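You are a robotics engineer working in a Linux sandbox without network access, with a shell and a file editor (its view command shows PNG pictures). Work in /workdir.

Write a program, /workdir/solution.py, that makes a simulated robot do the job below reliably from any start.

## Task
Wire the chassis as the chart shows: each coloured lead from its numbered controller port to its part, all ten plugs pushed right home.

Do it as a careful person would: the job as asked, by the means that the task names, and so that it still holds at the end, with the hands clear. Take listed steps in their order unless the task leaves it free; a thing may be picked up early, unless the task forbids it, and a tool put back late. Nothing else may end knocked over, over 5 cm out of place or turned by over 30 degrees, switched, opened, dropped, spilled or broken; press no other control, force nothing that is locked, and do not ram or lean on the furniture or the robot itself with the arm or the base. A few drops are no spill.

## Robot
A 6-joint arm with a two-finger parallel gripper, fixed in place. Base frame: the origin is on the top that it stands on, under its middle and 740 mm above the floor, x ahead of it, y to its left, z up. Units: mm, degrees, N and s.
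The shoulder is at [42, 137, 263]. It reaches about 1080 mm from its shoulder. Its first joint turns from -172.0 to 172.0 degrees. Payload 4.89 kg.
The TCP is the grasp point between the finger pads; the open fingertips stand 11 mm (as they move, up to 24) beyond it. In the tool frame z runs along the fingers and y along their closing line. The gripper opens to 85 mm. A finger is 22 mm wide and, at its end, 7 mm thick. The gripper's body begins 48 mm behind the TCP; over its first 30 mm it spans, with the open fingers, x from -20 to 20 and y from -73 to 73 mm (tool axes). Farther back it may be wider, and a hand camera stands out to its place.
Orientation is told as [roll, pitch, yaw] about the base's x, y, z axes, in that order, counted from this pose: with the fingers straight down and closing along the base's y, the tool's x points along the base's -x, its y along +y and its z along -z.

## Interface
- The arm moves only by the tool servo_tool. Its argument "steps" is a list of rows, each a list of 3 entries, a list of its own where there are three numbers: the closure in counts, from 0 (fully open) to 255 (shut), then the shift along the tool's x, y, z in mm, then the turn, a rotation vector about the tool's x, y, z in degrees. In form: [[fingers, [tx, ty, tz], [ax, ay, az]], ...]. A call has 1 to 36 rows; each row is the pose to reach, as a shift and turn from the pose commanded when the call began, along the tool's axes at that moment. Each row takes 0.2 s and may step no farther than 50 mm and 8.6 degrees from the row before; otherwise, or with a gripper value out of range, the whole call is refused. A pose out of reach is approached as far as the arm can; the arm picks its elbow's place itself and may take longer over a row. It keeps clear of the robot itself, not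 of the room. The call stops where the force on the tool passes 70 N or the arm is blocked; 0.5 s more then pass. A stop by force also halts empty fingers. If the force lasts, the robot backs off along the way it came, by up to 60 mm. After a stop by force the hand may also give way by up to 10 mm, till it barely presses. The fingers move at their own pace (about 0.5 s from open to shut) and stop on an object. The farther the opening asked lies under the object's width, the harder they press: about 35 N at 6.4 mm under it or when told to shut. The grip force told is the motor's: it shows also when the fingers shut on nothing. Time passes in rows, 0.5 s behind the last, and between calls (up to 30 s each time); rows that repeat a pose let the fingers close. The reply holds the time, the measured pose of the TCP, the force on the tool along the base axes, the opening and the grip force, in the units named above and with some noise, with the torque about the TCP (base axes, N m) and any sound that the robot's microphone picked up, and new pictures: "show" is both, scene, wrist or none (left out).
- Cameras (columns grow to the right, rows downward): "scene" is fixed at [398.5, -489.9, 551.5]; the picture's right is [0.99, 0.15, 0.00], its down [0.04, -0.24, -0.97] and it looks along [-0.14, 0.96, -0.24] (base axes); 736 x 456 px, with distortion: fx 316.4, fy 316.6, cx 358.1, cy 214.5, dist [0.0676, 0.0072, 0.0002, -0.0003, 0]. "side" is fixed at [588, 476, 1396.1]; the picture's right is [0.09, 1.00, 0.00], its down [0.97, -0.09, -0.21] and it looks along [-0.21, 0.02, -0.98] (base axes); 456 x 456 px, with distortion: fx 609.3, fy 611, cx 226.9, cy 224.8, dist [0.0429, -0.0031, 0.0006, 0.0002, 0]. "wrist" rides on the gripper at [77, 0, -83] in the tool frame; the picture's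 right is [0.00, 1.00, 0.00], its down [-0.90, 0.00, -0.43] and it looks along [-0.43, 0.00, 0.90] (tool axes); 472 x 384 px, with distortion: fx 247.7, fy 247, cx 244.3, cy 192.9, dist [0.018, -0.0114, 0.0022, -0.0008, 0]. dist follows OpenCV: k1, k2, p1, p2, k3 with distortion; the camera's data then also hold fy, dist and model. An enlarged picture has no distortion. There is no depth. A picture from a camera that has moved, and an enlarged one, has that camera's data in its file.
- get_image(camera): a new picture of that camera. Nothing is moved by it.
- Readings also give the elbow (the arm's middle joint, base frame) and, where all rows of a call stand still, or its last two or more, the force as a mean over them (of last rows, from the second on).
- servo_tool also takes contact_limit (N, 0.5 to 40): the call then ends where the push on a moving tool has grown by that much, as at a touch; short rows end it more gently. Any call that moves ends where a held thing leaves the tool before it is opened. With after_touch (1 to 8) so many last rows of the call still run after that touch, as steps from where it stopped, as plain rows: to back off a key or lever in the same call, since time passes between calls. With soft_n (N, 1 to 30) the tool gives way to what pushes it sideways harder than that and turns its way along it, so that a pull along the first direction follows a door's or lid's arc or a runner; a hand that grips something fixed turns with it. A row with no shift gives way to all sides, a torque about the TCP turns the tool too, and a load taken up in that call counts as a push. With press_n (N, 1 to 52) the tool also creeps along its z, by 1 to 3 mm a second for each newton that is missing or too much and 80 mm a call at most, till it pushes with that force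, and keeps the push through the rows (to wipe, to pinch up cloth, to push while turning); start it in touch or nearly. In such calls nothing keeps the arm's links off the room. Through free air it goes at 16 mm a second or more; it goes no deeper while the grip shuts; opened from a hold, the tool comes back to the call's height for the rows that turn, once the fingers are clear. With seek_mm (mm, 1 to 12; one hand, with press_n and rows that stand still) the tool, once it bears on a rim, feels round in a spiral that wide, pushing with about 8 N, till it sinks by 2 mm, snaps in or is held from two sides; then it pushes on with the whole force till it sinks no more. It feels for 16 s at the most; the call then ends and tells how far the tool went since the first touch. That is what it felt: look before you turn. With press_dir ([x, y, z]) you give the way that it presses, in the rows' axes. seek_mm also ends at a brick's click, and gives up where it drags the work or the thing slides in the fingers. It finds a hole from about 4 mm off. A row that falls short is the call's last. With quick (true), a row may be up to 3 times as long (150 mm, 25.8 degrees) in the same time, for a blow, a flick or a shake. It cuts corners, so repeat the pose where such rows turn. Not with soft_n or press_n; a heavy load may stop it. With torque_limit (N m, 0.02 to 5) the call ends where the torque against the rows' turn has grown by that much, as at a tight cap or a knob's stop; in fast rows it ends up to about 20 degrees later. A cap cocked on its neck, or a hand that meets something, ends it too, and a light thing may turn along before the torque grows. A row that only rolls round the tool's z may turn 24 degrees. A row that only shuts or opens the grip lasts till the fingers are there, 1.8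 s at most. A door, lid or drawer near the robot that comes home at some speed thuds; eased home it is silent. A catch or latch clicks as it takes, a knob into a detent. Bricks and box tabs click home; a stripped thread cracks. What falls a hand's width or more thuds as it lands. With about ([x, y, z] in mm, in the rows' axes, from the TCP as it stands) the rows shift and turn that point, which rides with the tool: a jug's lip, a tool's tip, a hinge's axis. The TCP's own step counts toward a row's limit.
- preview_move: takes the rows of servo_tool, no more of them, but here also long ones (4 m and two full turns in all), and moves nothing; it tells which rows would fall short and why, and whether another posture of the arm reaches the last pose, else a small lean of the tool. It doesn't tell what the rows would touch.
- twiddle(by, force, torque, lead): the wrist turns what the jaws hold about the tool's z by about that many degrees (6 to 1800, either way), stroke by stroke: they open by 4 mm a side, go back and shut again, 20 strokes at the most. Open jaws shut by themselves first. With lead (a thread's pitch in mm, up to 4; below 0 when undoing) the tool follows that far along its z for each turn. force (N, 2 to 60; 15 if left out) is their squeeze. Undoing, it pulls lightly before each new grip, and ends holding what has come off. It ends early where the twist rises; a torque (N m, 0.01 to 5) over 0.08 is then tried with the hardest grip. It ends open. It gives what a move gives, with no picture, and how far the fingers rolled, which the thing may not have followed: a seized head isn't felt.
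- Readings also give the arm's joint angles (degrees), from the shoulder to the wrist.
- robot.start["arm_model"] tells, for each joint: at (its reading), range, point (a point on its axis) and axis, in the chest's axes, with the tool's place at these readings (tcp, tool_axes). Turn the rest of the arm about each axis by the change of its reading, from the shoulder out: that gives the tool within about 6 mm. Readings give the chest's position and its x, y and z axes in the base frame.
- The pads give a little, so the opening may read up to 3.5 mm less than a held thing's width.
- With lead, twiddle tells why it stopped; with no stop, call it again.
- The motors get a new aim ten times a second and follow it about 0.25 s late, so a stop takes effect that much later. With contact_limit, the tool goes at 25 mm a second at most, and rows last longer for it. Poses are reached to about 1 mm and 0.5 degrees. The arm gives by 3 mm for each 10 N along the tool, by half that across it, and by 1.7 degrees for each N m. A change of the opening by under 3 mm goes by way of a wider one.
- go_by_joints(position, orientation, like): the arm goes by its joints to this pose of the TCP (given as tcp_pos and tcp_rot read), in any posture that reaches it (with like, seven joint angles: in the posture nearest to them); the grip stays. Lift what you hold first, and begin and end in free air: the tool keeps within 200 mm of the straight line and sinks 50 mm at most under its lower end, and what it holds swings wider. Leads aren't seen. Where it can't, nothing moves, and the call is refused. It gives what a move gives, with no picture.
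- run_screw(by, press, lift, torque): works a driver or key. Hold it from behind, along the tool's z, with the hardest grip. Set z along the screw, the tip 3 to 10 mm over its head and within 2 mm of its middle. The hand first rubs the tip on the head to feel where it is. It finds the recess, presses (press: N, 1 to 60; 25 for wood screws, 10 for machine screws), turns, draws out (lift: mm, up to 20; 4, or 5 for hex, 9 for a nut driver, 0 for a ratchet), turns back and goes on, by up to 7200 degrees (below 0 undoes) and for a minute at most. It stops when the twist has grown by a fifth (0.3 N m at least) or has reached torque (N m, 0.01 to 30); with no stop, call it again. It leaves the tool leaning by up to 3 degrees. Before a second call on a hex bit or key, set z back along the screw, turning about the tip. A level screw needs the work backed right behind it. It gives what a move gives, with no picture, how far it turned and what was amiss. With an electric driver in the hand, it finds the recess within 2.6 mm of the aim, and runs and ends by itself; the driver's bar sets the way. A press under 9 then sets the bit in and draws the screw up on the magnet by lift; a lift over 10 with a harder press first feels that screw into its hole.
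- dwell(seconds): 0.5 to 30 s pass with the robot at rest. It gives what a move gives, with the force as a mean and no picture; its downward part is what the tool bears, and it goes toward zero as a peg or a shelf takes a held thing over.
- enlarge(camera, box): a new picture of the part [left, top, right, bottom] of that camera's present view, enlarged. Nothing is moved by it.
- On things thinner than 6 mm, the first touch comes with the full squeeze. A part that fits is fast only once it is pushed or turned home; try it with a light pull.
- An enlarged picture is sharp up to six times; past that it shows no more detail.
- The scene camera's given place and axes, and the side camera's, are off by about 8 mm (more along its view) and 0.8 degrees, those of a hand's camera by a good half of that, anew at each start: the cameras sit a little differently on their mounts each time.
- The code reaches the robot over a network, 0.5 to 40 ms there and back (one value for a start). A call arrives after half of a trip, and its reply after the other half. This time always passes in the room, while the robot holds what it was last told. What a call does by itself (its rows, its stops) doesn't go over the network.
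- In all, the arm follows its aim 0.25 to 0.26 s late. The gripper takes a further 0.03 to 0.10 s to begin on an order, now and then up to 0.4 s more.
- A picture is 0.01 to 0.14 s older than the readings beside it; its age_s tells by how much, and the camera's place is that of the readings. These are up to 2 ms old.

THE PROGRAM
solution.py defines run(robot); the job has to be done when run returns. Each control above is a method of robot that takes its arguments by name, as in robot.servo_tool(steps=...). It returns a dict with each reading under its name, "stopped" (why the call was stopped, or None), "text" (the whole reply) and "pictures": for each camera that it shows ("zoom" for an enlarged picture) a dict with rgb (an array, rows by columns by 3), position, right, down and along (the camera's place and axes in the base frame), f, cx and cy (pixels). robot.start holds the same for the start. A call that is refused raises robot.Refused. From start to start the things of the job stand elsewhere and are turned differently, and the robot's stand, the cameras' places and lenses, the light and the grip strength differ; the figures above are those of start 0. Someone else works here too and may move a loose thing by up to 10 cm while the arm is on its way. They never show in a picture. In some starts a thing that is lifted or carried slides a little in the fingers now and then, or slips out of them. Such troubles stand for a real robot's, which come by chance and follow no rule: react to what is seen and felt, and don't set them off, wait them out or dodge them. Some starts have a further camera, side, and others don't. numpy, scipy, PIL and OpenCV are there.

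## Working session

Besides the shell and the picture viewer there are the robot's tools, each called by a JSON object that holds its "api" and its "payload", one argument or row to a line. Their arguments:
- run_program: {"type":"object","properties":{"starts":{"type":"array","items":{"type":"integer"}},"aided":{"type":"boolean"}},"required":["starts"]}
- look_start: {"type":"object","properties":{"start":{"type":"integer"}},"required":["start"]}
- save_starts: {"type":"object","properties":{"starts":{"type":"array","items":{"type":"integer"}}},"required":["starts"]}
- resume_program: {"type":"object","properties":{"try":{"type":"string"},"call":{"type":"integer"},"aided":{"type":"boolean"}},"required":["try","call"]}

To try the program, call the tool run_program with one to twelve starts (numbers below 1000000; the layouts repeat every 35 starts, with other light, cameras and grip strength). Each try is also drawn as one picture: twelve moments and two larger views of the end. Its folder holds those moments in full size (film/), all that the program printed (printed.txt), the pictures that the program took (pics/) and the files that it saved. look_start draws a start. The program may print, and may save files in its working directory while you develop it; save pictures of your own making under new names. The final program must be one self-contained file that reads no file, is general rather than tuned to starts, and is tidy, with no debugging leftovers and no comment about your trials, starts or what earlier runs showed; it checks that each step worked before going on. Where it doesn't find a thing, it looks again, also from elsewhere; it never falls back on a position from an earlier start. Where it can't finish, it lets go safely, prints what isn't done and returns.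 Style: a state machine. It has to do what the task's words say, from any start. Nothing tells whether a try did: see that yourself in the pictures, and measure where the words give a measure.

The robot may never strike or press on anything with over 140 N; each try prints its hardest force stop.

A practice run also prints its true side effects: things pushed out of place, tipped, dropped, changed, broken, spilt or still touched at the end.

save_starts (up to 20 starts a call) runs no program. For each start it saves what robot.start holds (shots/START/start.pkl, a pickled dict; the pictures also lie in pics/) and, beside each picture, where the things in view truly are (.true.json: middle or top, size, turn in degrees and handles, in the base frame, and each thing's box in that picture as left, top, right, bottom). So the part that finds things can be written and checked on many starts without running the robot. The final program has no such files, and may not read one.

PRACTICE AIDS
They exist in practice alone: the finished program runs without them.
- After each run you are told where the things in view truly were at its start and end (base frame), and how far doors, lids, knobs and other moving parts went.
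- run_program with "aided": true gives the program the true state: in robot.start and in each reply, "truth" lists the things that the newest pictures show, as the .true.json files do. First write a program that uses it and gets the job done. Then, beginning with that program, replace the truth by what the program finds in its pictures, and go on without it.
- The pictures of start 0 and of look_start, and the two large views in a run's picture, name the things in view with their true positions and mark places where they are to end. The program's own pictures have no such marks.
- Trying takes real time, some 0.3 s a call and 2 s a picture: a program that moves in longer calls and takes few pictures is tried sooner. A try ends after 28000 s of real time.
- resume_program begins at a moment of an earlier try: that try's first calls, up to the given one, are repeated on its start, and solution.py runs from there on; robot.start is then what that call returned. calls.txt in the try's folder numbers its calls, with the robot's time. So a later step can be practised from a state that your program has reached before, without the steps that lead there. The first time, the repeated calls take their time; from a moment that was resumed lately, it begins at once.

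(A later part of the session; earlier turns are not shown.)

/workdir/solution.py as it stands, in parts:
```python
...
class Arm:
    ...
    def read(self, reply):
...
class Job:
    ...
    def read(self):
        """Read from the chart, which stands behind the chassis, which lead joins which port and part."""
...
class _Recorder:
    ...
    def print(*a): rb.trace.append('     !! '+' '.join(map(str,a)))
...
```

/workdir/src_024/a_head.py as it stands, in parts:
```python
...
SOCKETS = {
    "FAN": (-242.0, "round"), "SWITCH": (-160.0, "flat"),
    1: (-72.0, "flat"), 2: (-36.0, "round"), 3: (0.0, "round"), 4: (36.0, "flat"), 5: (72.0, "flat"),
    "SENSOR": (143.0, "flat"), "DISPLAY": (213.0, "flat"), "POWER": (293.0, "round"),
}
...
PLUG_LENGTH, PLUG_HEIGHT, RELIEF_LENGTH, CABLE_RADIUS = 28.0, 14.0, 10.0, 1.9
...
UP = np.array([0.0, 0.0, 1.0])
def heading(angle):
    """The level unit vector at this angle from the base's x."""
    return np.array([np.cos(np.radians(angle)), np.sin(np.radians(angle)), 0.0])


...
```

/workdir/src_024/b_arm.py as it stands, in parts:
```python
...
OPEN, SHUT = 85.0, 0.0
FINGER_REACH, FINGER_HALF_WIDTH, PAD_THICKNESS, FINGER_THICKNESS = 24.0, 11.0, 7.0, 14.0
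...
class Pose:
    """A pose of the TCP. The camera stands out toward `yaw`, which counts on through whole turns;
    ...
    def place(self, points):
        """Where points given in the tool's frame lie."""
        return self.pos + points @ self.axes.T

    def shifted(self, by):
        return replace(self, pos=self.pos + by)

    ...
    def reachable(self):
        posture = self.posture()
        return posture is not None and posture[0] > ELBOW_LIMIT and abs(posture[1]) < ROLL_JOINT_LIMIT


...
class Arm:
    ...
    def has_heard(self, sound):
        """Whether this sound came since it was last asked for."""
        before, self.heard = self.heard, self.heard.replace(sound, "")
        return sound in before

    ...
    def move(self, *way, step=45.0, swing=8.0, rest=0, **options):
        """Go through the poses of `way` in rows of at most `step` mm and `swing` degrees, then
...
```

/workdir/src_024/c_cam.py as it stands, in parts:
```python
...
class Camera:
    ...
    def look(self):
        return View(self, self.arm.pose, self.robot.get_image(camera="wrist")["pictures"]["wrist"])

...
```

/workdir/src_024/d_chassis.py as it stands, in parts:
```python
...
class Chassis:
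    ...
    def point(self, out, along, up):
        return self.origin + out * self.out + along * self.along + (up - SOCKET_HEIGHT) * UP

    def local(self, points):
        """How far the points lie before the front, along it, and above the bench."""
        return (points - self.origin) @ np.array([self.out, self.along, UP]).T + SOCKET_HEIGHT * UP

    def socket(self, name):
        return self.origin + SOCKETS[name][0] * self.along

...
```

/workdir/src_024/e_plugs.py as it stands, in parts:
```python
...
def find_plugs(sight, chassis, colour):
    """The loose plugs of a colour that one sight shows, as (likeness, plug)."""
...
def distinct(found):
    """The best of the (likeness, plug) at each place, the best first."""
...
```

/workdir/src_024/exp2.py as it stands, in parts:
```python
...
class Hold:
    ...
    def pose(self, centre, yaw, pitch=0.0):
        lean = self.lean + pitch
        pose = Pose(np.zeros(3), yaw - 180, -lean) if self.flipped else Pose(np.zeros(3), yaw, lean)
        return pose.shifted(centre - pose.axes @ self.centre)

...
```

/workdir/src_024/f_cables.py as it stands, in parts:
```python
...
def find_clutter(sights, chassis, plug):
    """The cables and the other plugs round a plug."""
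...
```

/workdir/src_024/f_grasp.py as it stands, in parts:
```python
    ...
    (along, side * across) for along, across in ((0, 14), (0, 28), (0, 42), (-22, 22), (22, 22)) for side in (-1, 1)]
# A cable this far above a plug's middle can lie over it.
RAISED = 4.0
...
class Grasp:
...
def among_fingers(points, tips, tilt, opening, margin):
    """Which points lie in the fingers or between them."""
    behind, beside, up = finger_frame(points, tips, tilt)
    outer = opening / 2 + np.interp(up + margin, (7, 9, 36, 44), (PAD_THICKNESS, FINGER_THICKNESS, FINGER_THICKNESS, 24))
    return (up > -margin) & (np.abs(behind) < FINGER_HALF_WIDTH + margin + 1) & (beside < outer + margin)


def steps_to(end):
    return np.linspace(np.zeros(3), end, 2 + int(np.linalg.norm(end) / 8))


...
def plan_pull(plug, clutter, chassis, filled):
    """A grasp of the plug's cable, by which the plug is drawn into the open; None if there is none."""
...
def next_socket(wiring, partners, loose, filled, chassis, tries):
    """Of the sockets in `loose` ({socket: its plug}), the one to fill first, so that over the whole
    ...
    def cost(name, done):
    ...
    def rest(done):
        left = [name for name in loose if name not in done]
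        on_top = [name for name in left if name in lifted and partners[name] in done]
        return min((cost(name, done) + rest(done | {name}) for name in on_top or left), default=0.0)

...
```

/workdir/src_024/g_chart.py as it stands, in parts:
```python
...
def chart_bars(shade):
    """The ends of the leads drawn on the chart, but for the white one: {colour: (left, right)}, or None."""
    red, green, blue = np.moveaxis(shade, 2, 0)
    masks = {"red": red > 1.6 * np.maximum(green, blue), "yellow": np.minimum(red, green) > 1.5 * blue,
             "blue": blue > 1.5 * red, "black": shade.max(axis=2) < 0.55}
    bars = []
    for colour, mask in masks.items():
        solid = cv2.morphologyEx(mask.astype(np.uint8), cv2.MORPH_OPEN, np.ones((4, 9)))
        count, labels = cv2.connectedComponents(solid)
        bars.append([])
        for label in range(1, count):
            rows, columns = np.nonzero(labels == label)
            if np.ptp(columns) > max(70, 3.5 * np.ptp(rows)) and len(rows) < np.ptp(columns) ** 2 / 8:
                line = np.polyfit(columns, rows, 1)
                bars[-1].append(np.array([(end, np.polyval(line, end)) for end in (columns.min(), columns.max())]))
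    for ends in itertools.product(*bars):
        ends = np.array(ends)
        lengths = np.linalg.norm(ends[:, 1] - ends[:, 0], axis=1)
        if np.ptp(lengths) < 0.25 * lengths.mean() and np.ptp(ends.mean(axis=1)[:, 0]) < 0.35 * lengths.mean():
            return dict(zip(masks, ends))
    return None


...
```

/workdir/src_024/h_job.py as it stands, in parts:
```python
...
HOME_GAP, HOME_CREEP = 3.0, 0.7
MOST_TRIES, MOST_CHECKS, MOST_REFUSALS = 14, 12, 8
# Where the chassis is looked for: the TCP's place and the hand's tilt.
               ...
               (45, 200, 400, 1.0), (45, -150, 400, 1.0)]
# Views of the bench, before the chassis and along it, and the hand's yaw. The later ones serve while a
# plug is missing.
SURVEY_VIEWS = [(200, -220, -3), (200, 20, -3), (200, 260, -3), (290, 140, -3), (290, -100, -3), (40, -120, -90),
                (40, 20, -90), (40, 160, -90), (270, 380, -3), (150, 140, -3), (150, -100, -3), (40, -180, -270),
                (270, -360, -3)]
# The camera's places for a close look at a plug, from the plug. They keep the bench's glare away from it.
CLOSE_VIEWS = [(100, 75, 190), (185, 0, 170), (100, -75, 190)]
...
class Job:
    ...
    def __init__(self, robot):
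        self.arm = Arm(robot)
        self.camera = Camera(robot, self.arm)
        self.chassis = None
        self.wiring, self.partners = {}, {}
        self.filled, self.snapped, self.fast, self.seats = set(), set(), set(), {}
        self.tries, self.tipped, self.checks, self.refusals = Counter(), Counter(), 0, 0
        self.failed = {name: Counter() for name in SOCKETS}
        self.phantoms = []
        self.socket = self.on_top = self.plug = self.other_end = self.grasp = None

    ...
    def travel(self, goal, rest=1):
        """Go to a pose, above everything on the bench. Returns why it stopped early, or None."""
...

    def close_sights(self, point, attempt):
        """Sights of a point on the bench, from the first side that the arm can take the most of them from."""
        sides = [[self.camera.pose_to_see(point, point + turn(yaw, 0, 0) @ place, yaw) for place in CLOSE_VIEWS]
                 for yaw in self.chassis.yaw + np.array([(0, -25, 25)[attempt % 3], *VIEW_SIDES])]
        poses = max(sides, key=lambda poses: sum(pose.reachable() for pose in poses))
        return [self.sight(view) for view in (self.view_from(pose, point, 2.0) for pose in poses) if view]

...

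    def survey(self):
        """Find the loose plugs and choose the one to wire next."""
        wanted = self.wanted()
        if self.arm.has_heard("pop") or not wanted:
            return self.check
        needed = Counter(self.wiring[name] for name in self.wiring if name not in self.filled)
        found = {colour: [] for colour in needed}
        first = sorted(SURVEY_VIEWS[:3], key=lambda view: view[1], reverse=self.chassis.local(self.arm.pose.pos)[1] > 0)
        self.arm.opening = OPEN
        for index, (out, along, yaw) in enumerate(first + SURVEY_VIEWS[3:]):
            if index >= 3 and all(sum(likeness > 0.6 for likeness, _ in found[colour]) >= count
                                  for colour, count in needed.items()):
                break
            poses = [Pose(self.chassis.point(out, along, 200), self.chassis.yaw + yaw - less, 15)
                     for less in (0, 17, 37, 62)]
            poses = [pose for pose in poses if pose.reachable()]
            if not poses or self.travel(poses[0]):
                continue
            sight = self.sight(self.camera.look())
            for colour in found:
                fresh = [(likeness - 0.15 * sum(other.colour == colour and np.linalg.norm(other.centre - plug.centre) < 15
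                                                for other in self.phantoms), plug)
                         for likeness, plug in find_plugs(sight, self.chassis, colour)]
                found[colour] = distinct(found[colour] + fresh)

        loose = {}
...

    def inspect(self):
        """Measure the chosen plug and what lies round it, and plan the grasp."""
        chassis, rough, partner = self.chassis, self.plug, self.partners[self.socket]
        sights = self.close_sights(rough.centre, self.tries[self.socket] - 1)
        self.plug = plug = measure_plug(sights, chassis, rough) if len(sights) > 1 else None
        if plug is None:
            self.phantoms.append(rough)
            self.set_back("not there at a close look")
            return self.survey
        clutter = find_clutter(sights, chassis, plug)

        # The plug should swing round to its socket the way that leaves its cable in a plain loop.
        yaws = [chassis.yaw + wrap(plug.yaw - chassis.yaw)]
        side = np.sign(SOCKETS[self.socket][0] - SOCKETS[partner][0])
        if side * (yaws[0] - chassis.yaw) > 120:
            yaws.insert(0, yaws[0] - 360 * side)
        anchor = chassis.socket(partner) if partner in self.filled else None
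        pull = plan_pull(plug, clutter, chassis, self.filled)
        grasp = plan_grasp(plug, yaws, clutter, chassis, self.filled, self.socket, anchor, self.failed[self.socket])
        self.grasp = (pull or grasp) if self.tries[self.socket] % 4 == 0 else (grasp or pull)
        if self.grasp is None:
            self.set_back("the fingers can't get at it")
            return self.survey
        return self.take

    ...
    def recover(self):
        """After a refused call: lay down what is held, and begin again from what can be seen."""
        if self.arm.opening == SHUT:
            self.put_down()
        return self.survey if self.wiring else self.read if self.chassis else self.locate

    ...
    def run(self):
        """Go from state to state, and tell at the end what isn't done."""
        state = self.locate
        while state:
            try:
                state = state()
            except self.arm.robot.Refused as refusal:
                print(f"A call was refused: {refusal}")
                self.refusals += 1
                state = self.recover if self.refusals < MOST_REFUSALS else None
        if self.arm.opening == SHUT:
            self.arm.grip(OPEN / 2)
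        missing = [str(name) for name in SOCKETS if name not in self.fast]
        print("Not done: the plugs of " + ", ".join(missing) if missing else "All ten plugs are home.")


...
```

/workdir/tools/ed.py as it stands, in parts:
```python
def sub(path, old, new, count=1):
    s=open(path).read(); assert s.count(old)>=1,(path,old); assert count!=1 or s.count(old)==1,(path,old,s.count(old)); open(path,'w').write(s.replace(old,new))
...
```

```bash
cd /workdir; cat src/e_plugs.py; cat build.sh; cat src/z_dev.py
```

```text
# ------------------------------------------------------------------ seeing plugs

def ring(x, radius):
    return [(x, radius * np.cos(angle), radius * np.sin(angle)) for angle in np.arange(8) * np.pi / 4]


@lru_cache(maxsize=None)
def plug_shape(kind):
    """The corners of a plug's convex pieces: tip, body, strain relief and the cable's beginning."""
    half = np.array([PLUG_LENGTH, PLUG_WIDTH[kind], PLUG_HEIGHT]) / 2
    body = np.vstack([corners(zip(-half + bevel, half - bevel)) for bevel in 1.1 * (1 - np.eye(3))])
    front, end, back = -half[0], -half[0] - TIP_LENGTH[kind], half[0] + RELIEF_LENGTH
    if kind == "flat":
        tip = corners([(end, front), (-6, 6), (-3.5, 3.5)])
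    else:
        tip = np.array(ring(front, 2.75) + ring(end + 0.5, 2.5))
    return (tip, body, np.array(ring(half[0], 4.25) + ring(back, 2.8)),
            np.array(ring(back, CABLE_RADIUS) + ring(back + 8, CABLE_RADIUS)))


@dataclass(frozen=True)
class Plug:
    """`centre` is the middle of its body. Its cable leaves toward `yaw`; `pitch` raises its tip."""
    colour: str
    centre: np.ndarray
    yaw: float
    pitch: float = 0.0
    roll: float = 0.0

    @property
    def kind(self):
        return LEADS[self.colour][0]

    @property
    def axes(self):
        return Rotation.from_euler("ZYX", [self.yaw, self.pitch, self.roll], degrees=True).as_matrix()

    @property
    def widths(self):
        """What fingers may measure across it: a side, or the diagonal where it leans on an edge."""
        sides = PLUG_WIDTH[self.kind], PLUG_HEIGHT
        return sides + (np.hypot(*sides),) * bool(abs(wrap(4 * self.roll)) > 100)

    def pieces(self):
        axes = self.axes
        return [self.centre + piece @ axes.T for piece in plug_shape(self.kind)]

    def changed(self, by):
        """Shifted along its own heading, across it and up, then turned in yaw, pitch and roll."""
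        shift = by[0] * heading(self.yaw) + by[1] * heading(self.yaw + 90) + by[2] * UP
        return Plug(self.colour, self.centre + shift, self.yaw + by[3], self.pitch + by[4], self.roll + by[5])


def seated(chassis, socket, colour, gap=0.0, skew=0.0):
    """A plug in this socket that stands so far off home, and is pulled so many degrees aside."""
    yaw = chassis.yaw + skew
    return Plug(colour, chassis.socket(socket) + (PLUG_LENGTH / 2 + gap) * heading(yaw), yaw)


def colour_shares(rgb):
    """For each lead's colour and for bare metal: how far each pixel has it, from 0 to 1."""
    red, green, blue = np.moveaxis(cv2.GaussianBlur(rgb.astype(np.float32), (0, 0), 0.6), 2, 0)

    def excess(a, b):
        return (a - b) / (a + b + 12)

    bench = (excess(green, red) > 0.12) & (green > blue)
    level = np.percentile(green[bench], 60) if bench.mean() > 0.03 else 110.0
    bleached = ramp(np.minimum(red, green), 230, 252)
    shares = {"red": ramp(excess(red, green), 0.16, 0.30),
              "yellow": (ramp(excess(np.minimum(red, green), blue) / (1 - 0.65 * bleached), 0.18, 0.36)
                         * ramp(excess(red, green), -0.09, -0.03)),
              "blue": ramp(excess(blue, green), 0.05, 0.14) * ramp(excess(blue, red), 0.15, 0.25)}
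    shares["red"] *= 1 - shares["yellow"]
    plain = np.clip(1 - 2 * sum(shares.values()), 0, 1)
    grey = plain * ramp(excess(green, red), 0.17, 0.09)
    shares["black"] = np.maximum(grey * ramp(green / level, 0.95, 0.75), plain * ramp(green / level, 0.4, 0.25))
    shares["white"] = plain * ramp(np.minimum(red, blue) / level, 1.0, 1.35)
    shares["metal"] = np.maximum(grey * ramp(green / level, 0.7, 0.9), shares["white"])
    return shares


def disc(width):
    return cv2.getStructuringElement(cv2.MORPH_ELLIPSE, (int(width) | 1,) * 2)


def paint(image, pixels, value):
    """Fill the convex outline of these pixels."""
    outline = cv2.convexHull(np.round(pixels * 16).astype(np.int32))
    cv2.fillConvexPoly(image, outline, value, cv2.LINE_8, 4)


def sample(image, pixels, outside):
    """An image's values at these pixels."""
    columns, rows = np.moveaxis(np.round(pixels).astype(int), -1, 0)
    inside = (rows >= 0) & (rows < image.shape[0]) & (columns >= 0) & (columns < image.shape[1])
    return np.where(inside, image[rows * inside, columns * inside], outside)


class Sight:
    """A view sorted into the leads' colours. The fingers, the chassis and the plugs that are `wired`
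    count neither for nor against a loose plug."""

    def __init__(self, view, opening, chassis, wired=()):
        self.view = view
        self.shares = colour_shares(view.rgb)
        self.others = np.clip(sum(self.shares[colour] for colour in LEADS), 0, 1)
        self.known = ~self.cover([view.pose.place(corners(box)) for box in finger_boxes(opening)] + chassis.bulk())
        for plug in wired:
            foreign = (self.others - self.shares[plug.colour] > 0.5).astype(np.uint8)
            on_top = cv2.morphologyEx(foreign, cv2.MORPH_OPEN, disc(6 * self.scale(plug.centre))) > 0
            self.known &= on_top | ~self.cover([np.vstack(plug.pieces()[1:3])])

    def cover(self, bodies):
        """The pixels of these convex bodies, which are given by their corners."""
        covered = np.zeros(self.view.rgb.shape[:2], np.uint8)
        for body in bodies:
            points = (body + np.linspace(0, 1, 21)[:, None, None, None] * (body[:, None] - body)).reshape(-1, 3)
            points = points[self.view.sees(points)]
            if len(points):
                paint(covered, self.view.project(points), 1)
        return cv2.dilate(covered, np.ones((5, 5))) > 0

    def scale(self, point):
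        """Pixels to the millimetre at a point."""
        return self.view.focal[0] / np.maximum(self.view.depth(point), 60.0)

    def outline(self, plug, margin=0):
        """The picture's window round a plug, and in it 1 for its tip and 2 for its coloured pieces."""
        pieces = plug.pieces()
        pixels = self.view.project(np.vstack(pieces))
        low = np.maximum(np.floor(pixels.min(axis=0)).astype(int) - margin, 0)
        high = np.minimum(np.ceil(pixels.max(axis=0)).astype(int) + margin + 1, self.known.shape[::-1])
        if np.any(high <= low):
            return np.s_[:1, :1], np.zeros((1, 1), np.uint8)
        marks = np.zeros((high - low)[::-1], np.uint8)
        for index, part in enumerate(np.split(pixels - low, np.cumsum([len(piece) for piece in pieces[:-1]]))):
            paint(marks, part, min(index + 1, 2))
        return np.s_[low[1]:high[1], low[0]:high[0]], marks

    def support(self, plug):
        """The area in square millimetres that speaks for this plug, less what speaks against it."""
        window, marks = self.outline(plug)
        known = self.known[window]
        body, tip = known & (marks == 2), known & (marks == 1)
        own, others = self.shares[plug.colour][window][body], self.others[window][body]
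        total = np.sum(1.4 * own + 0.6 * others - 1) + 0.5 * np.sum(2 * self.shares["metal"][window][tip] - 1)
        return total / self.scale(plug.centre) ** 2

    def likeness(self, plug, least=250.0):
        """Near 1 where the plug's outline is filled with its colour and its surroundings are not;
        None if less than `least` square millimetres of it are in view."""
        margin = int(np.ceil(5 * self.scale(plug.centre)))
        window, marks = self.outline(plug, margin)
        known, own = self.known[window], self.shares[plug.colour][window]
        apart = cv2.distanceTransform((marks == 0).astype(np.uint8), cv2.DIST_L2, 3)
        inside, around = known & (marks == 2), known & (apart > 0.3 * margin) & (apart <= margin)
        if inside.sum() < least * self.scale(plug.centre) ** 2 or not around.any():
            return None
        return own[inside].mean() - own[around].mean()

    def thick_spots(self, colour, height):
        """Where something of this colour is as thick as a plug, as points at this height."""
        solid = ((self.shares[colour] > 0.5) & self.known).astype(np.uint8)
        depth = cv2.GaussianBlur(cv2.distanceTransform(solid, cv2.DIST_L2, 5), (0, 0), self.view.focal[0] / 150)
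        rows, columns = np.nonzero((depth > 1.5) & (depth >= ndimage.maximum_filter(depth, 5)))
        spots = []
        for index in np.argsort(-depth[rows, columns])[:80]:
            pixel = (columns[index], rows[index])
            if self.view.rays(pixel)[0, 2] > -0.3:
                continue
            point = self.view.on_plane(pixel, height * UP)[0]
            thickness = 2 * depth[pixel[::-1]] / self.scale(point)
            if 7 < thickness < 30 and all(np.linalg.norm(point - other) > 14 for other in spots):
                spots.append(point)
        return spots


def fit_plug(sights, plug, steps, doubt=lambda plug: 0.0):
    """Improve a plug's pose in the directions that have a step. Returns its score and the plug."""
    steps = np.array(steps, float)
    free = np.eye(6)[steps > 0] * steps

    def cost(values):
        trial = plug.changed(values @ free)
        return doubt(trial) - np.mean([sight.support(trial) for sight in sights])

    simplex = np.vstack([np.zeros(len(free)), np.eye(len(free))])
    best = minimize(cost, simplex[0], method="Nelder-Mead",
                    options={"initial_simplex": simplex, "xatol": 0.08, "fatol": 1.5, "maxfev": 60 * len(free)})
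    return -best.fun, plug.changed(best.x @ free)


def lying_plug(sights, colour, spot):
    """The level plug that best fits a thick spot, with its score."""
    trials = sorted((Plug(colour, spot, yaw) for yaw in range(-180, 180, 15)),
                    key=lambda plug: -sum(sight.support(plug) for sight in sights))
    starts = (trials[0], replace(trials[0], yaw=wrap(trials[0].yaw + 180)))
    return max((fit_plug(sights, plug, (4, 2, 0, 8, 0, 0)) for plug in starts), key=lambda fit: fit[0])


def find_plugs(sight, chassis, colour):
    """The loose plugs of a colour that one sight shows, as (likeness, plug)."""
    found = []
    for spot in sight.thick_spots(colour, chassis.bench + PLUG_HEIGHT / 2):
        out, along, _ = chassis.local(spot)
        if 12 < out < BENCH_DEPTH + 5 and -520 < along < 540:
            plug = lying_plug([sight], colour, spot)[1]
            likeness = sight.likeness(plug)
            if likeness is not None and likeness > 0.45:
                glare = colour == "white" and np.linalg.norm((plug.centre - sight.view.place)[:2]) < 130
                found.append((likeness - 0.35 * glare, plug))
    return found


def distinct(found):
    """The best of the (likeness, plug) at each place, the best first."""
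    kept = []
    for likeness, plug in sorted(found, key=lambda each: -each[0]):
        if all(np.linalg.norm(plug.centre - other.centre) > 18 for _, other in kept):
            kept.append((likeness, plug))
    return kept


def plug_guesses(sights, chassis, rough):
    """The few unlike poses near a rough one that the sights support best, lying or standing on the tip."""
    spots = [spot for height in (7.0, 12.0, 20.0, 27.0, 34.0, 45.0, 58.0) for sight in sights
             for spot in sight.thick_spots(rough.colour, chassis.bench + height)
             if np.linalg.norm((spot - rough.centre)[:2]) < 22 + height]

    def support(plug):
        return sum(sight.support(plug) for sight in sights)

    spots.sort(key=lambda spot: -max(support(Plug(rough.colour, spot, yaw)) for yaw in range(0, 180, 45)))
    spots = spots[:6] + [spot + 9 * heading(angle) for spot in spots[:1] for angle in range(0, 360, 45)]
    trials = [Plug(rough.colour, spot, yaw, pitch) for spot in spots for yaw in range(-180, 180, 20)
              for pitch in ((0, -35, -70) if spot[2] > chassis.bench + 15 else (0,))]
    guesses = []
    for plug in sorted(trials, key=lambda plug: -support(plug)):
        if len(guesses) < 5 and all(np.linalg.norm(plug.centre - other.centre) > 12
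                                    or plug.axes[:, 0] @ other.axes[:, 0] < 0.8 for other in guesses):
            guesses.append(plug)
    return guesses


def measure_plug(sights, chassis, rough):
    """The whole pose of the plug that lies near a rough one, from several sights; None if it isn't there."""
    def doubt(plug):
        clearance = plug.pieces()[1][:, 2].min() - chassis.bench
        return (40 * max(-clearance - 0.3, 0) + 1.5 * min(abs(clearance), 15) + 0.3 * abs(plug.pitch)
                + 0.03 * abs(wrap(4 * plug.roll)) + 2 * max(np.linalg.norm((plug.centre - rough.centre)[:2]) - 15, 0))

    def best(starts, steps):
        return max((fit_plug(sights, plug, steps, doubt) for plug in starts), key=lambda fit: fit[0])[1]

    guesses = plug_guesses(sights, chassis, rough)
    if not guesses:
        return None
    plug = best(guesses, (4, 2, 2, 8, 8, 0))
    plug = best([plug.changed((0, 0, lift, 0, 0, roll)) for roll, lift in ((0, 0), (-35, 1), (35, 1), (90, 1))],
                (2, 1, 2, 3, 6, 12))
    plug = best([plug], (1, 0.6, 1, 2, 3, 8))
    likeness = [value for value in (sight.likeness(plug) for sight in sights) if value is not None]
    return plug if len(likeness) >= 2 and np.mean(likeness) > 0.55 and min(likeness) > 0.3 else None


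def measure_gap(sight, chassis, socket, colour):
    """How far a plug in this socket stands off home; None if the sight shows none there."""
    gaps, skews = np.arange(-3.0, 14.0, 0.2), (-7, -3.5, 0, 3.5, 7)
    plugs = [[seated(chassis, socket, colour, gap, skew) for gap in gaps] for skew in skews]
    support = ndimage.gaussian_filter1d([[sight.support(plug) for plug in row] for row in plugs], 2.5)
    row, column = np.unravel_index(support.argmax(), support.shape)
    return gaps[column] if (sight.likeness(plugs[row][column], 120.0) or 0.0) > 0.5 else None


#!/bin/bash
cd /workdir
cat src/[a-h]_*.py > solution.py
[ "$1" = final ] || cat src/z_dev.py $2 >> solution.py
python -m py_compile solution.py && wc -l solution.py


# ---- development only: record every call, trace the states
import pickle as _pickle, time as _time, traceback as _tb
np.set_printoptions(precision=1, suppress=True, linewidth=170)
class _Recorder:
    def __init__(self, robot):
        self._r = robot; self.start = robot.start; self.Refused = robot.Refused; self.log = [('start', {}, self.slim(robot.start))]
        self.t0 = _time.time(); self.trace=[]
    def slim(self, r):
        r=dict(r)
        if 'pictures' in r:
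            r['pictures']={k:dict(p,rgb=cv2.imencode('.png',p['rgb'])[1]) for k,p in r['pictures'].items()}
        return r
    def __getattr__(self, name):
        def call(**kw):
            r = getattr(self._r, name)(**kw)
            self.log.append((name, kw, self.slim(r))); return r
        return call
    def save(self):
        _pickle.dump(self.log, open('log.pkl', 'wb')); open('trace.txt','w').write('\n'.join(self.trace)+'\n')
_print=print
def _traced(name):
    f=getattr(Job,name)
    def g(self,*a,**k):
        rb=self.arm.robot; k0=len(rb.log); t0=_time.process_time()
        nxt=f(self,*a,**k)
        line=f"{k0:4d} t={self.arm.reply['time']:.0f} {name}->{nxt.__name__ if nxt else None} cpu={_time.process_time()-t0:.0f}"
        p=self.plug
        if name in('survey','inspect') and p is not None:
            line+=f" {self.socket} {p.colour} {p.centre} y{p.yaw:.0f} p{p.pitch:.0f} r{p.roll:.0f}"
            T=[t for e in rb.log[-1:] for t in e[2].get('truth',[]) if t['name']==p.colour+' plug']
            if T and name=='inspect':
                t=min(T,key=lambda t:np.linalg.norm(t['centre']-p.centre)); line+=f" true {t['centre']} {wrap(t['yaw']-90):.0f} {t['tilt']}"
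        if name=='inspect' and nxt.__name__=='take':
            G=self.grasp; line+=f" | flip={int(G.hold.flipped)} roll={G.way[-1].roll:.0f} {G.manner} open={G.opening:.0f} free={int(G.free)} esc={np.linalg.norm(G.escape):.0f}"
        if name=='take': line+=f" w={self.arm.width}"
        if name in('take','carry','insert','draw_out','tip_over','put_down','reseat'):
            for i,(n,kw,r) in enumerate(rb.log[k0:]):
                if r.get('stopped') or 'heard' in r.get('text',''):
                    heard=[l[7:] for l in r['text'].split('\n') if l.startswith('heard')]
                    st=(r.get('stopped') or '').replace('stopped in row ','').replace('the force on the tool changed by as much as was asked','F').split(';')[0][:50]
                    line+=f" [{k0+i} {st} {' '.join(heard)} {np.array(r['tcp_pos'])}]"
        for n,kw,r in rb.log[k0:]:
            if 'leant' in r.get('text',''): line+=' LEANT'
        rb.trace.append(line); return nxt
    g.__name__=name; setattr(Job,name,g)
for _n in ('locate','read','survey','inspect','fetch','take','draw_out','tip_over','carry','insert','put_down','confirm','recover','check','reseat','finish'):
    if hasattr(Job,_n): _traced(_n)
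_gap=Job.seat_gap
def _g(self,name):
    g=_gap(self,name); self.arm.robot.trace.append(f'     g{name}={g if g is None else round(g,1)}'); return g
Job.seat_gap=_g
_run=run
def run(robot):
    global print
    rb=_Recorder(robot)
    def print(*a): rb.trace.append('     !! '+' '.join(map(str,a)))
    try: _run(rb)
    except Exception: rb.trace.append(_tb.format_exc()); _print(_tb.format_exc()[-400:])
    finally:
        rb.save(); _print(sum('!!' in l for l in rb.trace)-1,'setbacks;',[l for l in rb.trace if '!!' in l][-1:],round(_time.time()-rb.t0),'s')
```

```bash
cd /workdir; ./build.sh final; awk 'length>120{print FILENAME":"FNR": "length": "$0}' src/[a-h]_*.py; python - <<'E'
import re,collections,ast
s=open('solution.py').read()
t=ast.parse(s)
c=collections.Counter(re.findall(r'[A-Za-z_]\w*',s))
for n in ast.walk(t):
    if isinstance(n,(ast.FunctionDef,ast.ClassDef)) and c[n.name]<2: print('unused def',n.name)
    if isinstance(n,ast.Name) and isinstance(n.ctx,ast.Store) and c[n.id]<2: print('unused name',n.id)
    if isinstance(n,ast.alias) and c[(n.asname or n.name)]<2: print('unused import',n.name)
    if isinstance(n,ast.FunctionDef):
        names=[m for m in ast.walk(n) if isinstance(m,ast.Name)]
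        st={m.id for m in names if isinstance(m.ctx,ast.Store)}; ld={m.id for m in names if isinstance(m.ctx,ast.Load)}
        args={a.arg for a in n.args.args}
        u=(st|args)-ld-{'_','self'}
        if u: print(n.name,'unused locals',u)
E
python -m pyflakes solution.py 2>&1 | head; grep -n "^# ---" -B3 solution.py | head -80
```

```text
1623 solution.py
src/f_grasp.py:64: 121:         if points[..., 2].min() < margin - 1 or np.all((points > low - margin) & (points < high + margin), axis=2).any():
src/f_grasp.py:116: 121:     outer = opening / 2 + np.interp(up + margin, (7, 9, 36, 44), (PAD_THICKNESS, FINGER_THICKNESS, FINGER_THICKNESS, 24))
src/f_grasp.py:154: 121:         return np.sum((ahead > nose - margin) & (behind < FINGER_HALF_WIDTH + 2 * margin) & (beside < half + margin)) > 1
src/f_grasp.py:157: 125:     for shift in [np.zeros(3)] + [radius * heading(angle) for radius in (12, 24, 38, 54, 72) for angle in range(0, 360, 20)]:
src/f_grasp.py:162: 125:         met = np.array([among_fingers(raised, tips + step, tilt, width, CABLE_RADIUS).sum() > 1 for step in steps_to(shift)])
src/f_grasp.py:164: 122:         bumped = np.any([np.all(np.abs(near.lumps - step)[:, :2] < (22, 14), axis=1) for step in steps_to(shift)], axis=0)
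src/f_grasp.py:239: 125:         choices += [(cost + abs(each + 60) / 500, Pose(point + tips + FINGER_REACH * UP, each)) for each in (yaw, yaw - 180)]
src/f_grasp.py:309: 121:     return min(loose, key=lambda name: cost(name, frozenset()) + rest(frozenset({name})) + 1.5 * max(tries[name] - 2, 0))
src/g_chart.py:35: 122:     pattern = cv2.resize(ink[top:top + high, left:left + wide].astype(np.float32), (96, 16), interpolation=cv2.INTER_AREA)
src/h_job.py:170: 122:                 fresh = [(likeness - 0.15 * sum(other.colour == colour and np.linalg.norm(other.centre - plug.centre) < 15
src/h_job.py:189: 122:             self.socket = next_socket(self.wiring, self.partners, loose, frozenset(self.filled), self.chassis, self.tries)
src/h_job.py:226: 123:             pull = len(sights) > 1 and plan_pull(self.plug, find_clutter(sights, chassis, self.plug), chassis, self.filled)
src/h_job.py:330: 124:             sticks = (arm.move(home.shifted(4 * out), step=0.5, contact_limit=2.5) and (arm.pose.pos - home.pos) @ out < 1.5
chart_bars unused locals {'colour'}
python3.13: No module named pyflakes
17-from scipy.spatial.distance import cdist
18-from scipy.spatial.transform import Rotation
19-
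20:# ------------------------------------------------------------------ the parts
--
68-    return Rotation.from_matrix(matrix).as_euler("ZXY", degrees=True)
69-
70-
71:# ------------------------------------------------------------------ the arm
--
228-        self.send([self.pose] * 3)
229-
230-
231:# ------------------------------------------------------------------ the camera
--
318-        return self.place + rays * ((point - self.place) @ normal / (rays @ normal))[:, None]
319-
320-
321:# ------------------------------------------------------------------ the chassis
--
430-    return Chassis(values[:3], values[3]), float(np.median(np.abs(misfit(values)[7:])))
431-
432-
433:# ------------------------------------------------------------------ seeing plugs
--
705-    return gaps[column] if (sight.likeness(plugs[row][column], 120.0) or 0.0) > 0.5 else None
706-
707-
708:# ------------------------------------------------------------------ seeing cables
--
802-    return Clutter(np.vstack(list(strands.values())), own, grid[lumps])
803-
804-
805:# ------------------------------------------------------------------ taking hold of a plug
--
1049-    return None
1050-
1051-
1052:# ------------------------------------------------------------------ the order of work
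--
1113-    return min(loose, key=lambda name: cost(name, frozenset()) + rest(frozenset({name})) + 1.5 * max(tries[name] - 2, 0))
1114-
1115-
1116:# ------------------------------------------------------------------ the chart
--
1200-    return readings[0][1] if readings and readings[0][0] > max(2.0, readings[1][0] + 0.25) else None
1201-
1202-
1203:# ------------------------------------------------------------------ the job
```

```bash
cd /workdir; cat tools/ed.py; python - <<'E'
exec(open('tools/ed.py').read())
print(A,B,C,D,P,F,G,K,J)
E
```

```text
def sub(path, old, new, count=1):
    s=open(path).read(); assert s.count(old)>=1,(path,old); assert count!=1 or s.count(old)==1,(path,old,s.count(old)); open(path,'w').write(s.replace(old,new))
A,B,C,D,P,F,G,K,J=['/workdir/src/'+n for n in('a_head.py','b_arm.py','c_cam.py','d_chassis.py','e_plugs.py','f_cables.py','f_grasp.py','g_chart.py','h_job.py')]
/workdir/src/a_head.py /workdir/src/b_arm.py /workdir/src/c_cam.py /workdir/src/d_chassis.py /workdir/src/e_plugs.py /workdir/src/f_cables.py /workdir/src/f_grasp.py /workdir/src/g_chart.py /workdir/src/h_job.py
```

```bash
cd /workdir; python - <<'E'
exec(open('tools/ed.py').read())
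sub(G,"""        if points[..., 2].min() < margin - 1 or np.all((points > low - margin) & (points < high + margin), axis=2).any():
            return False
""","""        inside = np.all((points > low - margin) & (points < high + margin), axis=2)
        if inside.any() or points[..., 2].min() < margin - 1:
            return False
""")
sub(G,"""    outer = opening / 2 + np.interp(up + margin, (7, 9, 36, 44), (PAD_THICKNESS, FINGER_THICKNESS, FINGER_THICKNESS, 24))
    return (up > -margin) & (np.abs(behind) < FINGER_HALF_WIDTH + margin + 1) & (beside < outer + margin)
""","""    thick = np.interp(up + margin, (7, 9, 36, 44), (PAD_THICKNESS, FINGER_THICKNESS, FINGER_THICKNESS, 24))
    return (up > -margin) & (np.abs(behind) < FINGER_HALF_WIDTH + margin + 1) & (beside < opening / 2 + thick + margin)
""")
sub(G,"""        return np.sum((ahead > nose - margin) & (behind < FINGER_HALF_WIDTH + 2 * margin) & (beside < half + margin)) > 1
""","""        above = (ahead > nose - margin) & (behind < FINGER_HALF_WIDTH + 2 * margin) & (beside < half + margin)
        return above.sum() > 1
""")
sub(G,"""    for shift in [np.zeros(3)] + [radius * heading(angle) for radius in (12, 24, 38, 54, 72) for angle in range(0, 360, 20)]:
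""","""    for shift in ESCAPES:
""")
sub(G,"""# A cable this far above""","""# The shifts that may draw a plug out from under a cable.
ESCAPES = [np.zeros(3)] + [radius * heading(angle) for radius in (12, 24, 38, 54, 72) for angle in range(0, 360, 20)]
# A cable this far above""")
sub(G,"""        met = np.array([among_fingers(raised, tips + step, tilt, width, CABLE_RADIUS).sum() > 1 for step in steps_to(shift)])
""","""        steps = steps_to(shift)
        met = np.array([among_fingers(raised, tips + step, tilt, width, CABLE_RADIUS).sum() > 1 for step in steps])
""")
sub(G,"for step in steps_to(shift)], axis=0)","for step in steps], axis=0)")
sub(G,"""        choices += [(cost + abs(each + 60) / 500, Pose(point + tips + FINGER_REACH * UP, each)) for each in (yaw, yaw - 180)]
""","""        place = point + tips + FINGER_REACH * UP
        choices += [(cost + abs(each + 60) / 500, Pose(place, each)) for each in (yaw, yaw - 180)]
""")
sub(G,"""    return min(loose, key=lambda name: cost(name, frozenset()) + rest(frozenset({name})) + 1.5 * max(tries[name] - 2, 0))
""","""    def whole(name):
        return cost(name, frozenset()) + rest(frozenset({name})) + 1.5 * max(tries[name] - 2, 0)

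    return min(loose, key=whole)
""")
sub(K,"""    pattern = cv2.resize(ink[top:top + high, left:left + wide].astype(np.float32), (96, 16), interpolation=cv2.INTER_AREA)
""","""    word = ink[top:top + high, left:left + wide].astype(np.float32)
    pattern = cv2.resize(word, (96, 16), interpolation=cv2.INTER_AREA)
""")
sub(K,"    for colour, mask in masks.items():","    for mask in masks.values():")
s=open(J).read()
a=s.index("    def survey(self):"); b=s.index("    def inspect(self):")
s=s[:a]+'''    def survey(self):
        """Find the loose plugs and choose the one to wire next."""
        wanted = self.wanted()
        if self.arm.has_heard("pop") or not wanted:
            return self.check
        loose = {name: plug for name, plug in self.loose_plugs().items() if name in wanted}
        if not loose:
            self.socket = min(wanted, key=lambda name: self.tries[name])
            return self.fetch if self.checks and self.partners[self.socket] in self.filled else self.check
        if self.on_top in loose and self.tries[self.on_top] < 3:
            self.socket = self.on_top
        else:
            self.socket = next_socket(self.wiring, self.partners, loose, self.filled, self.chassis, self.tries)
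        self.plug, self.other_end = loose[self.socket], loose.get(self.partners[self.socket])
        self.tries[self.socket] += 1
        return self.inspect

'''+s[b:]
a=s.index("    def close_sights(self")
s=s[:a]+'''    def scan_bench(self, needed):
        """Look over the bench till so many plugs of each colour are seen, or no view is left.
        Returns {colour: [(likeness, plug)]}, the best first."""
        chassis, found = self.chassis, {colour: [] for colour in needed}
        first = sorted(SURVEY_VIEWS, key=lambda view: view[1], reverse=chassis.local(self.arm.pose.pos)[1] > 0)
        self.arm.opening = OPEN
        for index, (out, along, yaw) in enumerate(first + FURTHER_VIEWS):
            if index >= len(first) and all(sum(likeness > 0.6 for likeness, _ in found[colour]) >= count
                                           for colour, count in needed.items()):
                break
            poses = [Pose(chassis.point(out, along, 200), chassis.yaw + yaw - less, 15) for less in (0, 17, 37, 62)]
            poses = [pose for pose in poses if pose.reachable()]
            if not poses or self.travel(poses[0]):
                continue
            sight = self.sight(self.camera.look())
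            for colour in found:
                fresh = [(likeness - 0.15 * self.times_missed(plug), plug)
                         for likeness, plug in find_plugs(sight, chassis, colour)]
                found[colour] = distinct(found[colour] + fresh)
        return found

    def times_missed(self, plug):
        """How often a close look showed no such plug at this place."""
        return sum(other.colour == plug.colour and np.linalg.norm(other.centre - plug.centre) < 15
                   for other in self.phantoms)

    def loose_plugs(self):
        """The plugs on the bench, as {the empty socket that it suits best: plug}."""
        needed, loose = Counter(self.wiring[name] for name in self.wiring if name not in self.filled), {}
        for colour, plugs in self.scan_bench(needed).items():
            plugs = [plug for likeness, plug in plugs[:needed[colour]] if likeness > 0.2]
            plugs.sort(key=lambda plug: self.chassis.local(plug.centre)[1])
            sockets = [name for name in SOCKETS if self.wiring[name] == colour and name not in self.filled]
            if len(plugs) == 1:
                sockets.sort(key=lambda name: np.linalg.norm(self.chassis.socket(name) - plugs[0].centre))
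            loose.update(zip(sockets, plugs))
        return loose

'''+s[a:]
open(J,'w').write(s)
sub(J,"""# Views of the bench, before the chassis and along it, and the hand's yaw. The later ones serve while a
# plug is missing.
SURVEY_VIEWS = [(200, -220, -3), (200, 20, -3), (200, 260, -3), (290, 140, -3), (290, -100, -3), (40, -120, -90),
                (40, 20, -90), (40, 160, -90), (270, 380, -3), (150, 140, -3), (150, -100, -3), (40, -180, -270),
                (270, -360, -3)]
""","""# Views of the bench, before the chassis and along it, and the hand's yaw. The further ones serve while a
# plug is missing.
SURVEY_VIEWS = [(200, -220, -3), (200, 20, -3), (200, 260, -3)]
FURTHER_VIEWS = [(290, 140, -3), (290, -100, -3), (40, -120, -90), (40, 20, -90), (40, 160, -90), (270, 380, -3),
                 (150, 140, -3), (150, -100, -3), (40, -180, -270), (270, -360, -3)]
""")
sub(J,"""            pull = len(sights) > 1 and plan_pull(self.plug, find_clutter(sights, chassis, self.plug), chassis, self.filled)
""","""            if len(sights) < 2:
                continue
            pull = plan_pull(self.plug, find_clutter(sights, chassis, self.plug), chassis, self.filled)
""")
sub(J,"""            sticks = (arm.move(home.shifted(4 * out), step=0.5, contact_limit=2.5) and (arm.pose.pos - home.pos) @ out < 1.5
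""","""            resists = arm.move(home.shifted(4 * out), step=0.5, contact_limit=2.5)
            sticks = (resists and (arm.pose.pos - home.pos) @ out < 1.5
""")
sub(J,"MOST_TRIES, MOST_CHECKS, MOST_REFUSALS = 14, 12, 8","MOST_TRIES, MOST_CHECKS, MOST_FAULTS = 14, 12, 8")
sub(J,"self.tries, self.tipped, self.checks, self.refusals =","self.tries, self.tipped, self.checks, self.faults =")
sub(J,'''"""After a refused call: lay''','''"""After a refused call or a failed computation: lay''')
sub(J,"""            except self.arm.robot.Refused as refusal:
                print(f"A call was refused: {refusal}")
                self.refusals += 1
                state = self.recover if self.refusals < MOST_REFUSALS else None
""","""            except (self.arm.robot.Refused, ArithmeticError, LookupError, ValueError, cv2.error) as fault:
                print(f"The step {state.__name__} broke off: {fault}")
                self.faults += 1
                state = self.recover if self.faults < MOST_FAULTS else None
""")
E
./build.sh; awk 'length>120{print FILENAME":"FNR": "length": "$0}' src/[a-h]_*.py; python tools/order.py 0 | head -3; grep -n SURVEY_VIEWS tools/*.py
```

```text
1709 solution.py
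src/h_job.py:407: 121:         """After a refused call or a failed computation: lay down what is held, and begin again from what can be seen."""
0   | FAN 3 2 SWI^ 1 POW SEN^ 4 5^ DIS          
1   | FAN 3 2 SWI^ 1 POW SEN^ 4 5 DIS           
2   | FAN 2 3* SWI^ 1 POW SEN@^ 4 5 DIS         
```

```bash
cd /workdir; python - <<'E'
exec(open('tools/ed.py').read())
sub(J,'''"""After a refused call or a failed computation: lay down what is held, and begin again from what can be seen."""''','''"""After a step broke off: lay down what is held, and begin again from what can be seen."""''')
E
./build.sh
```

```text
1709 solution.py
```

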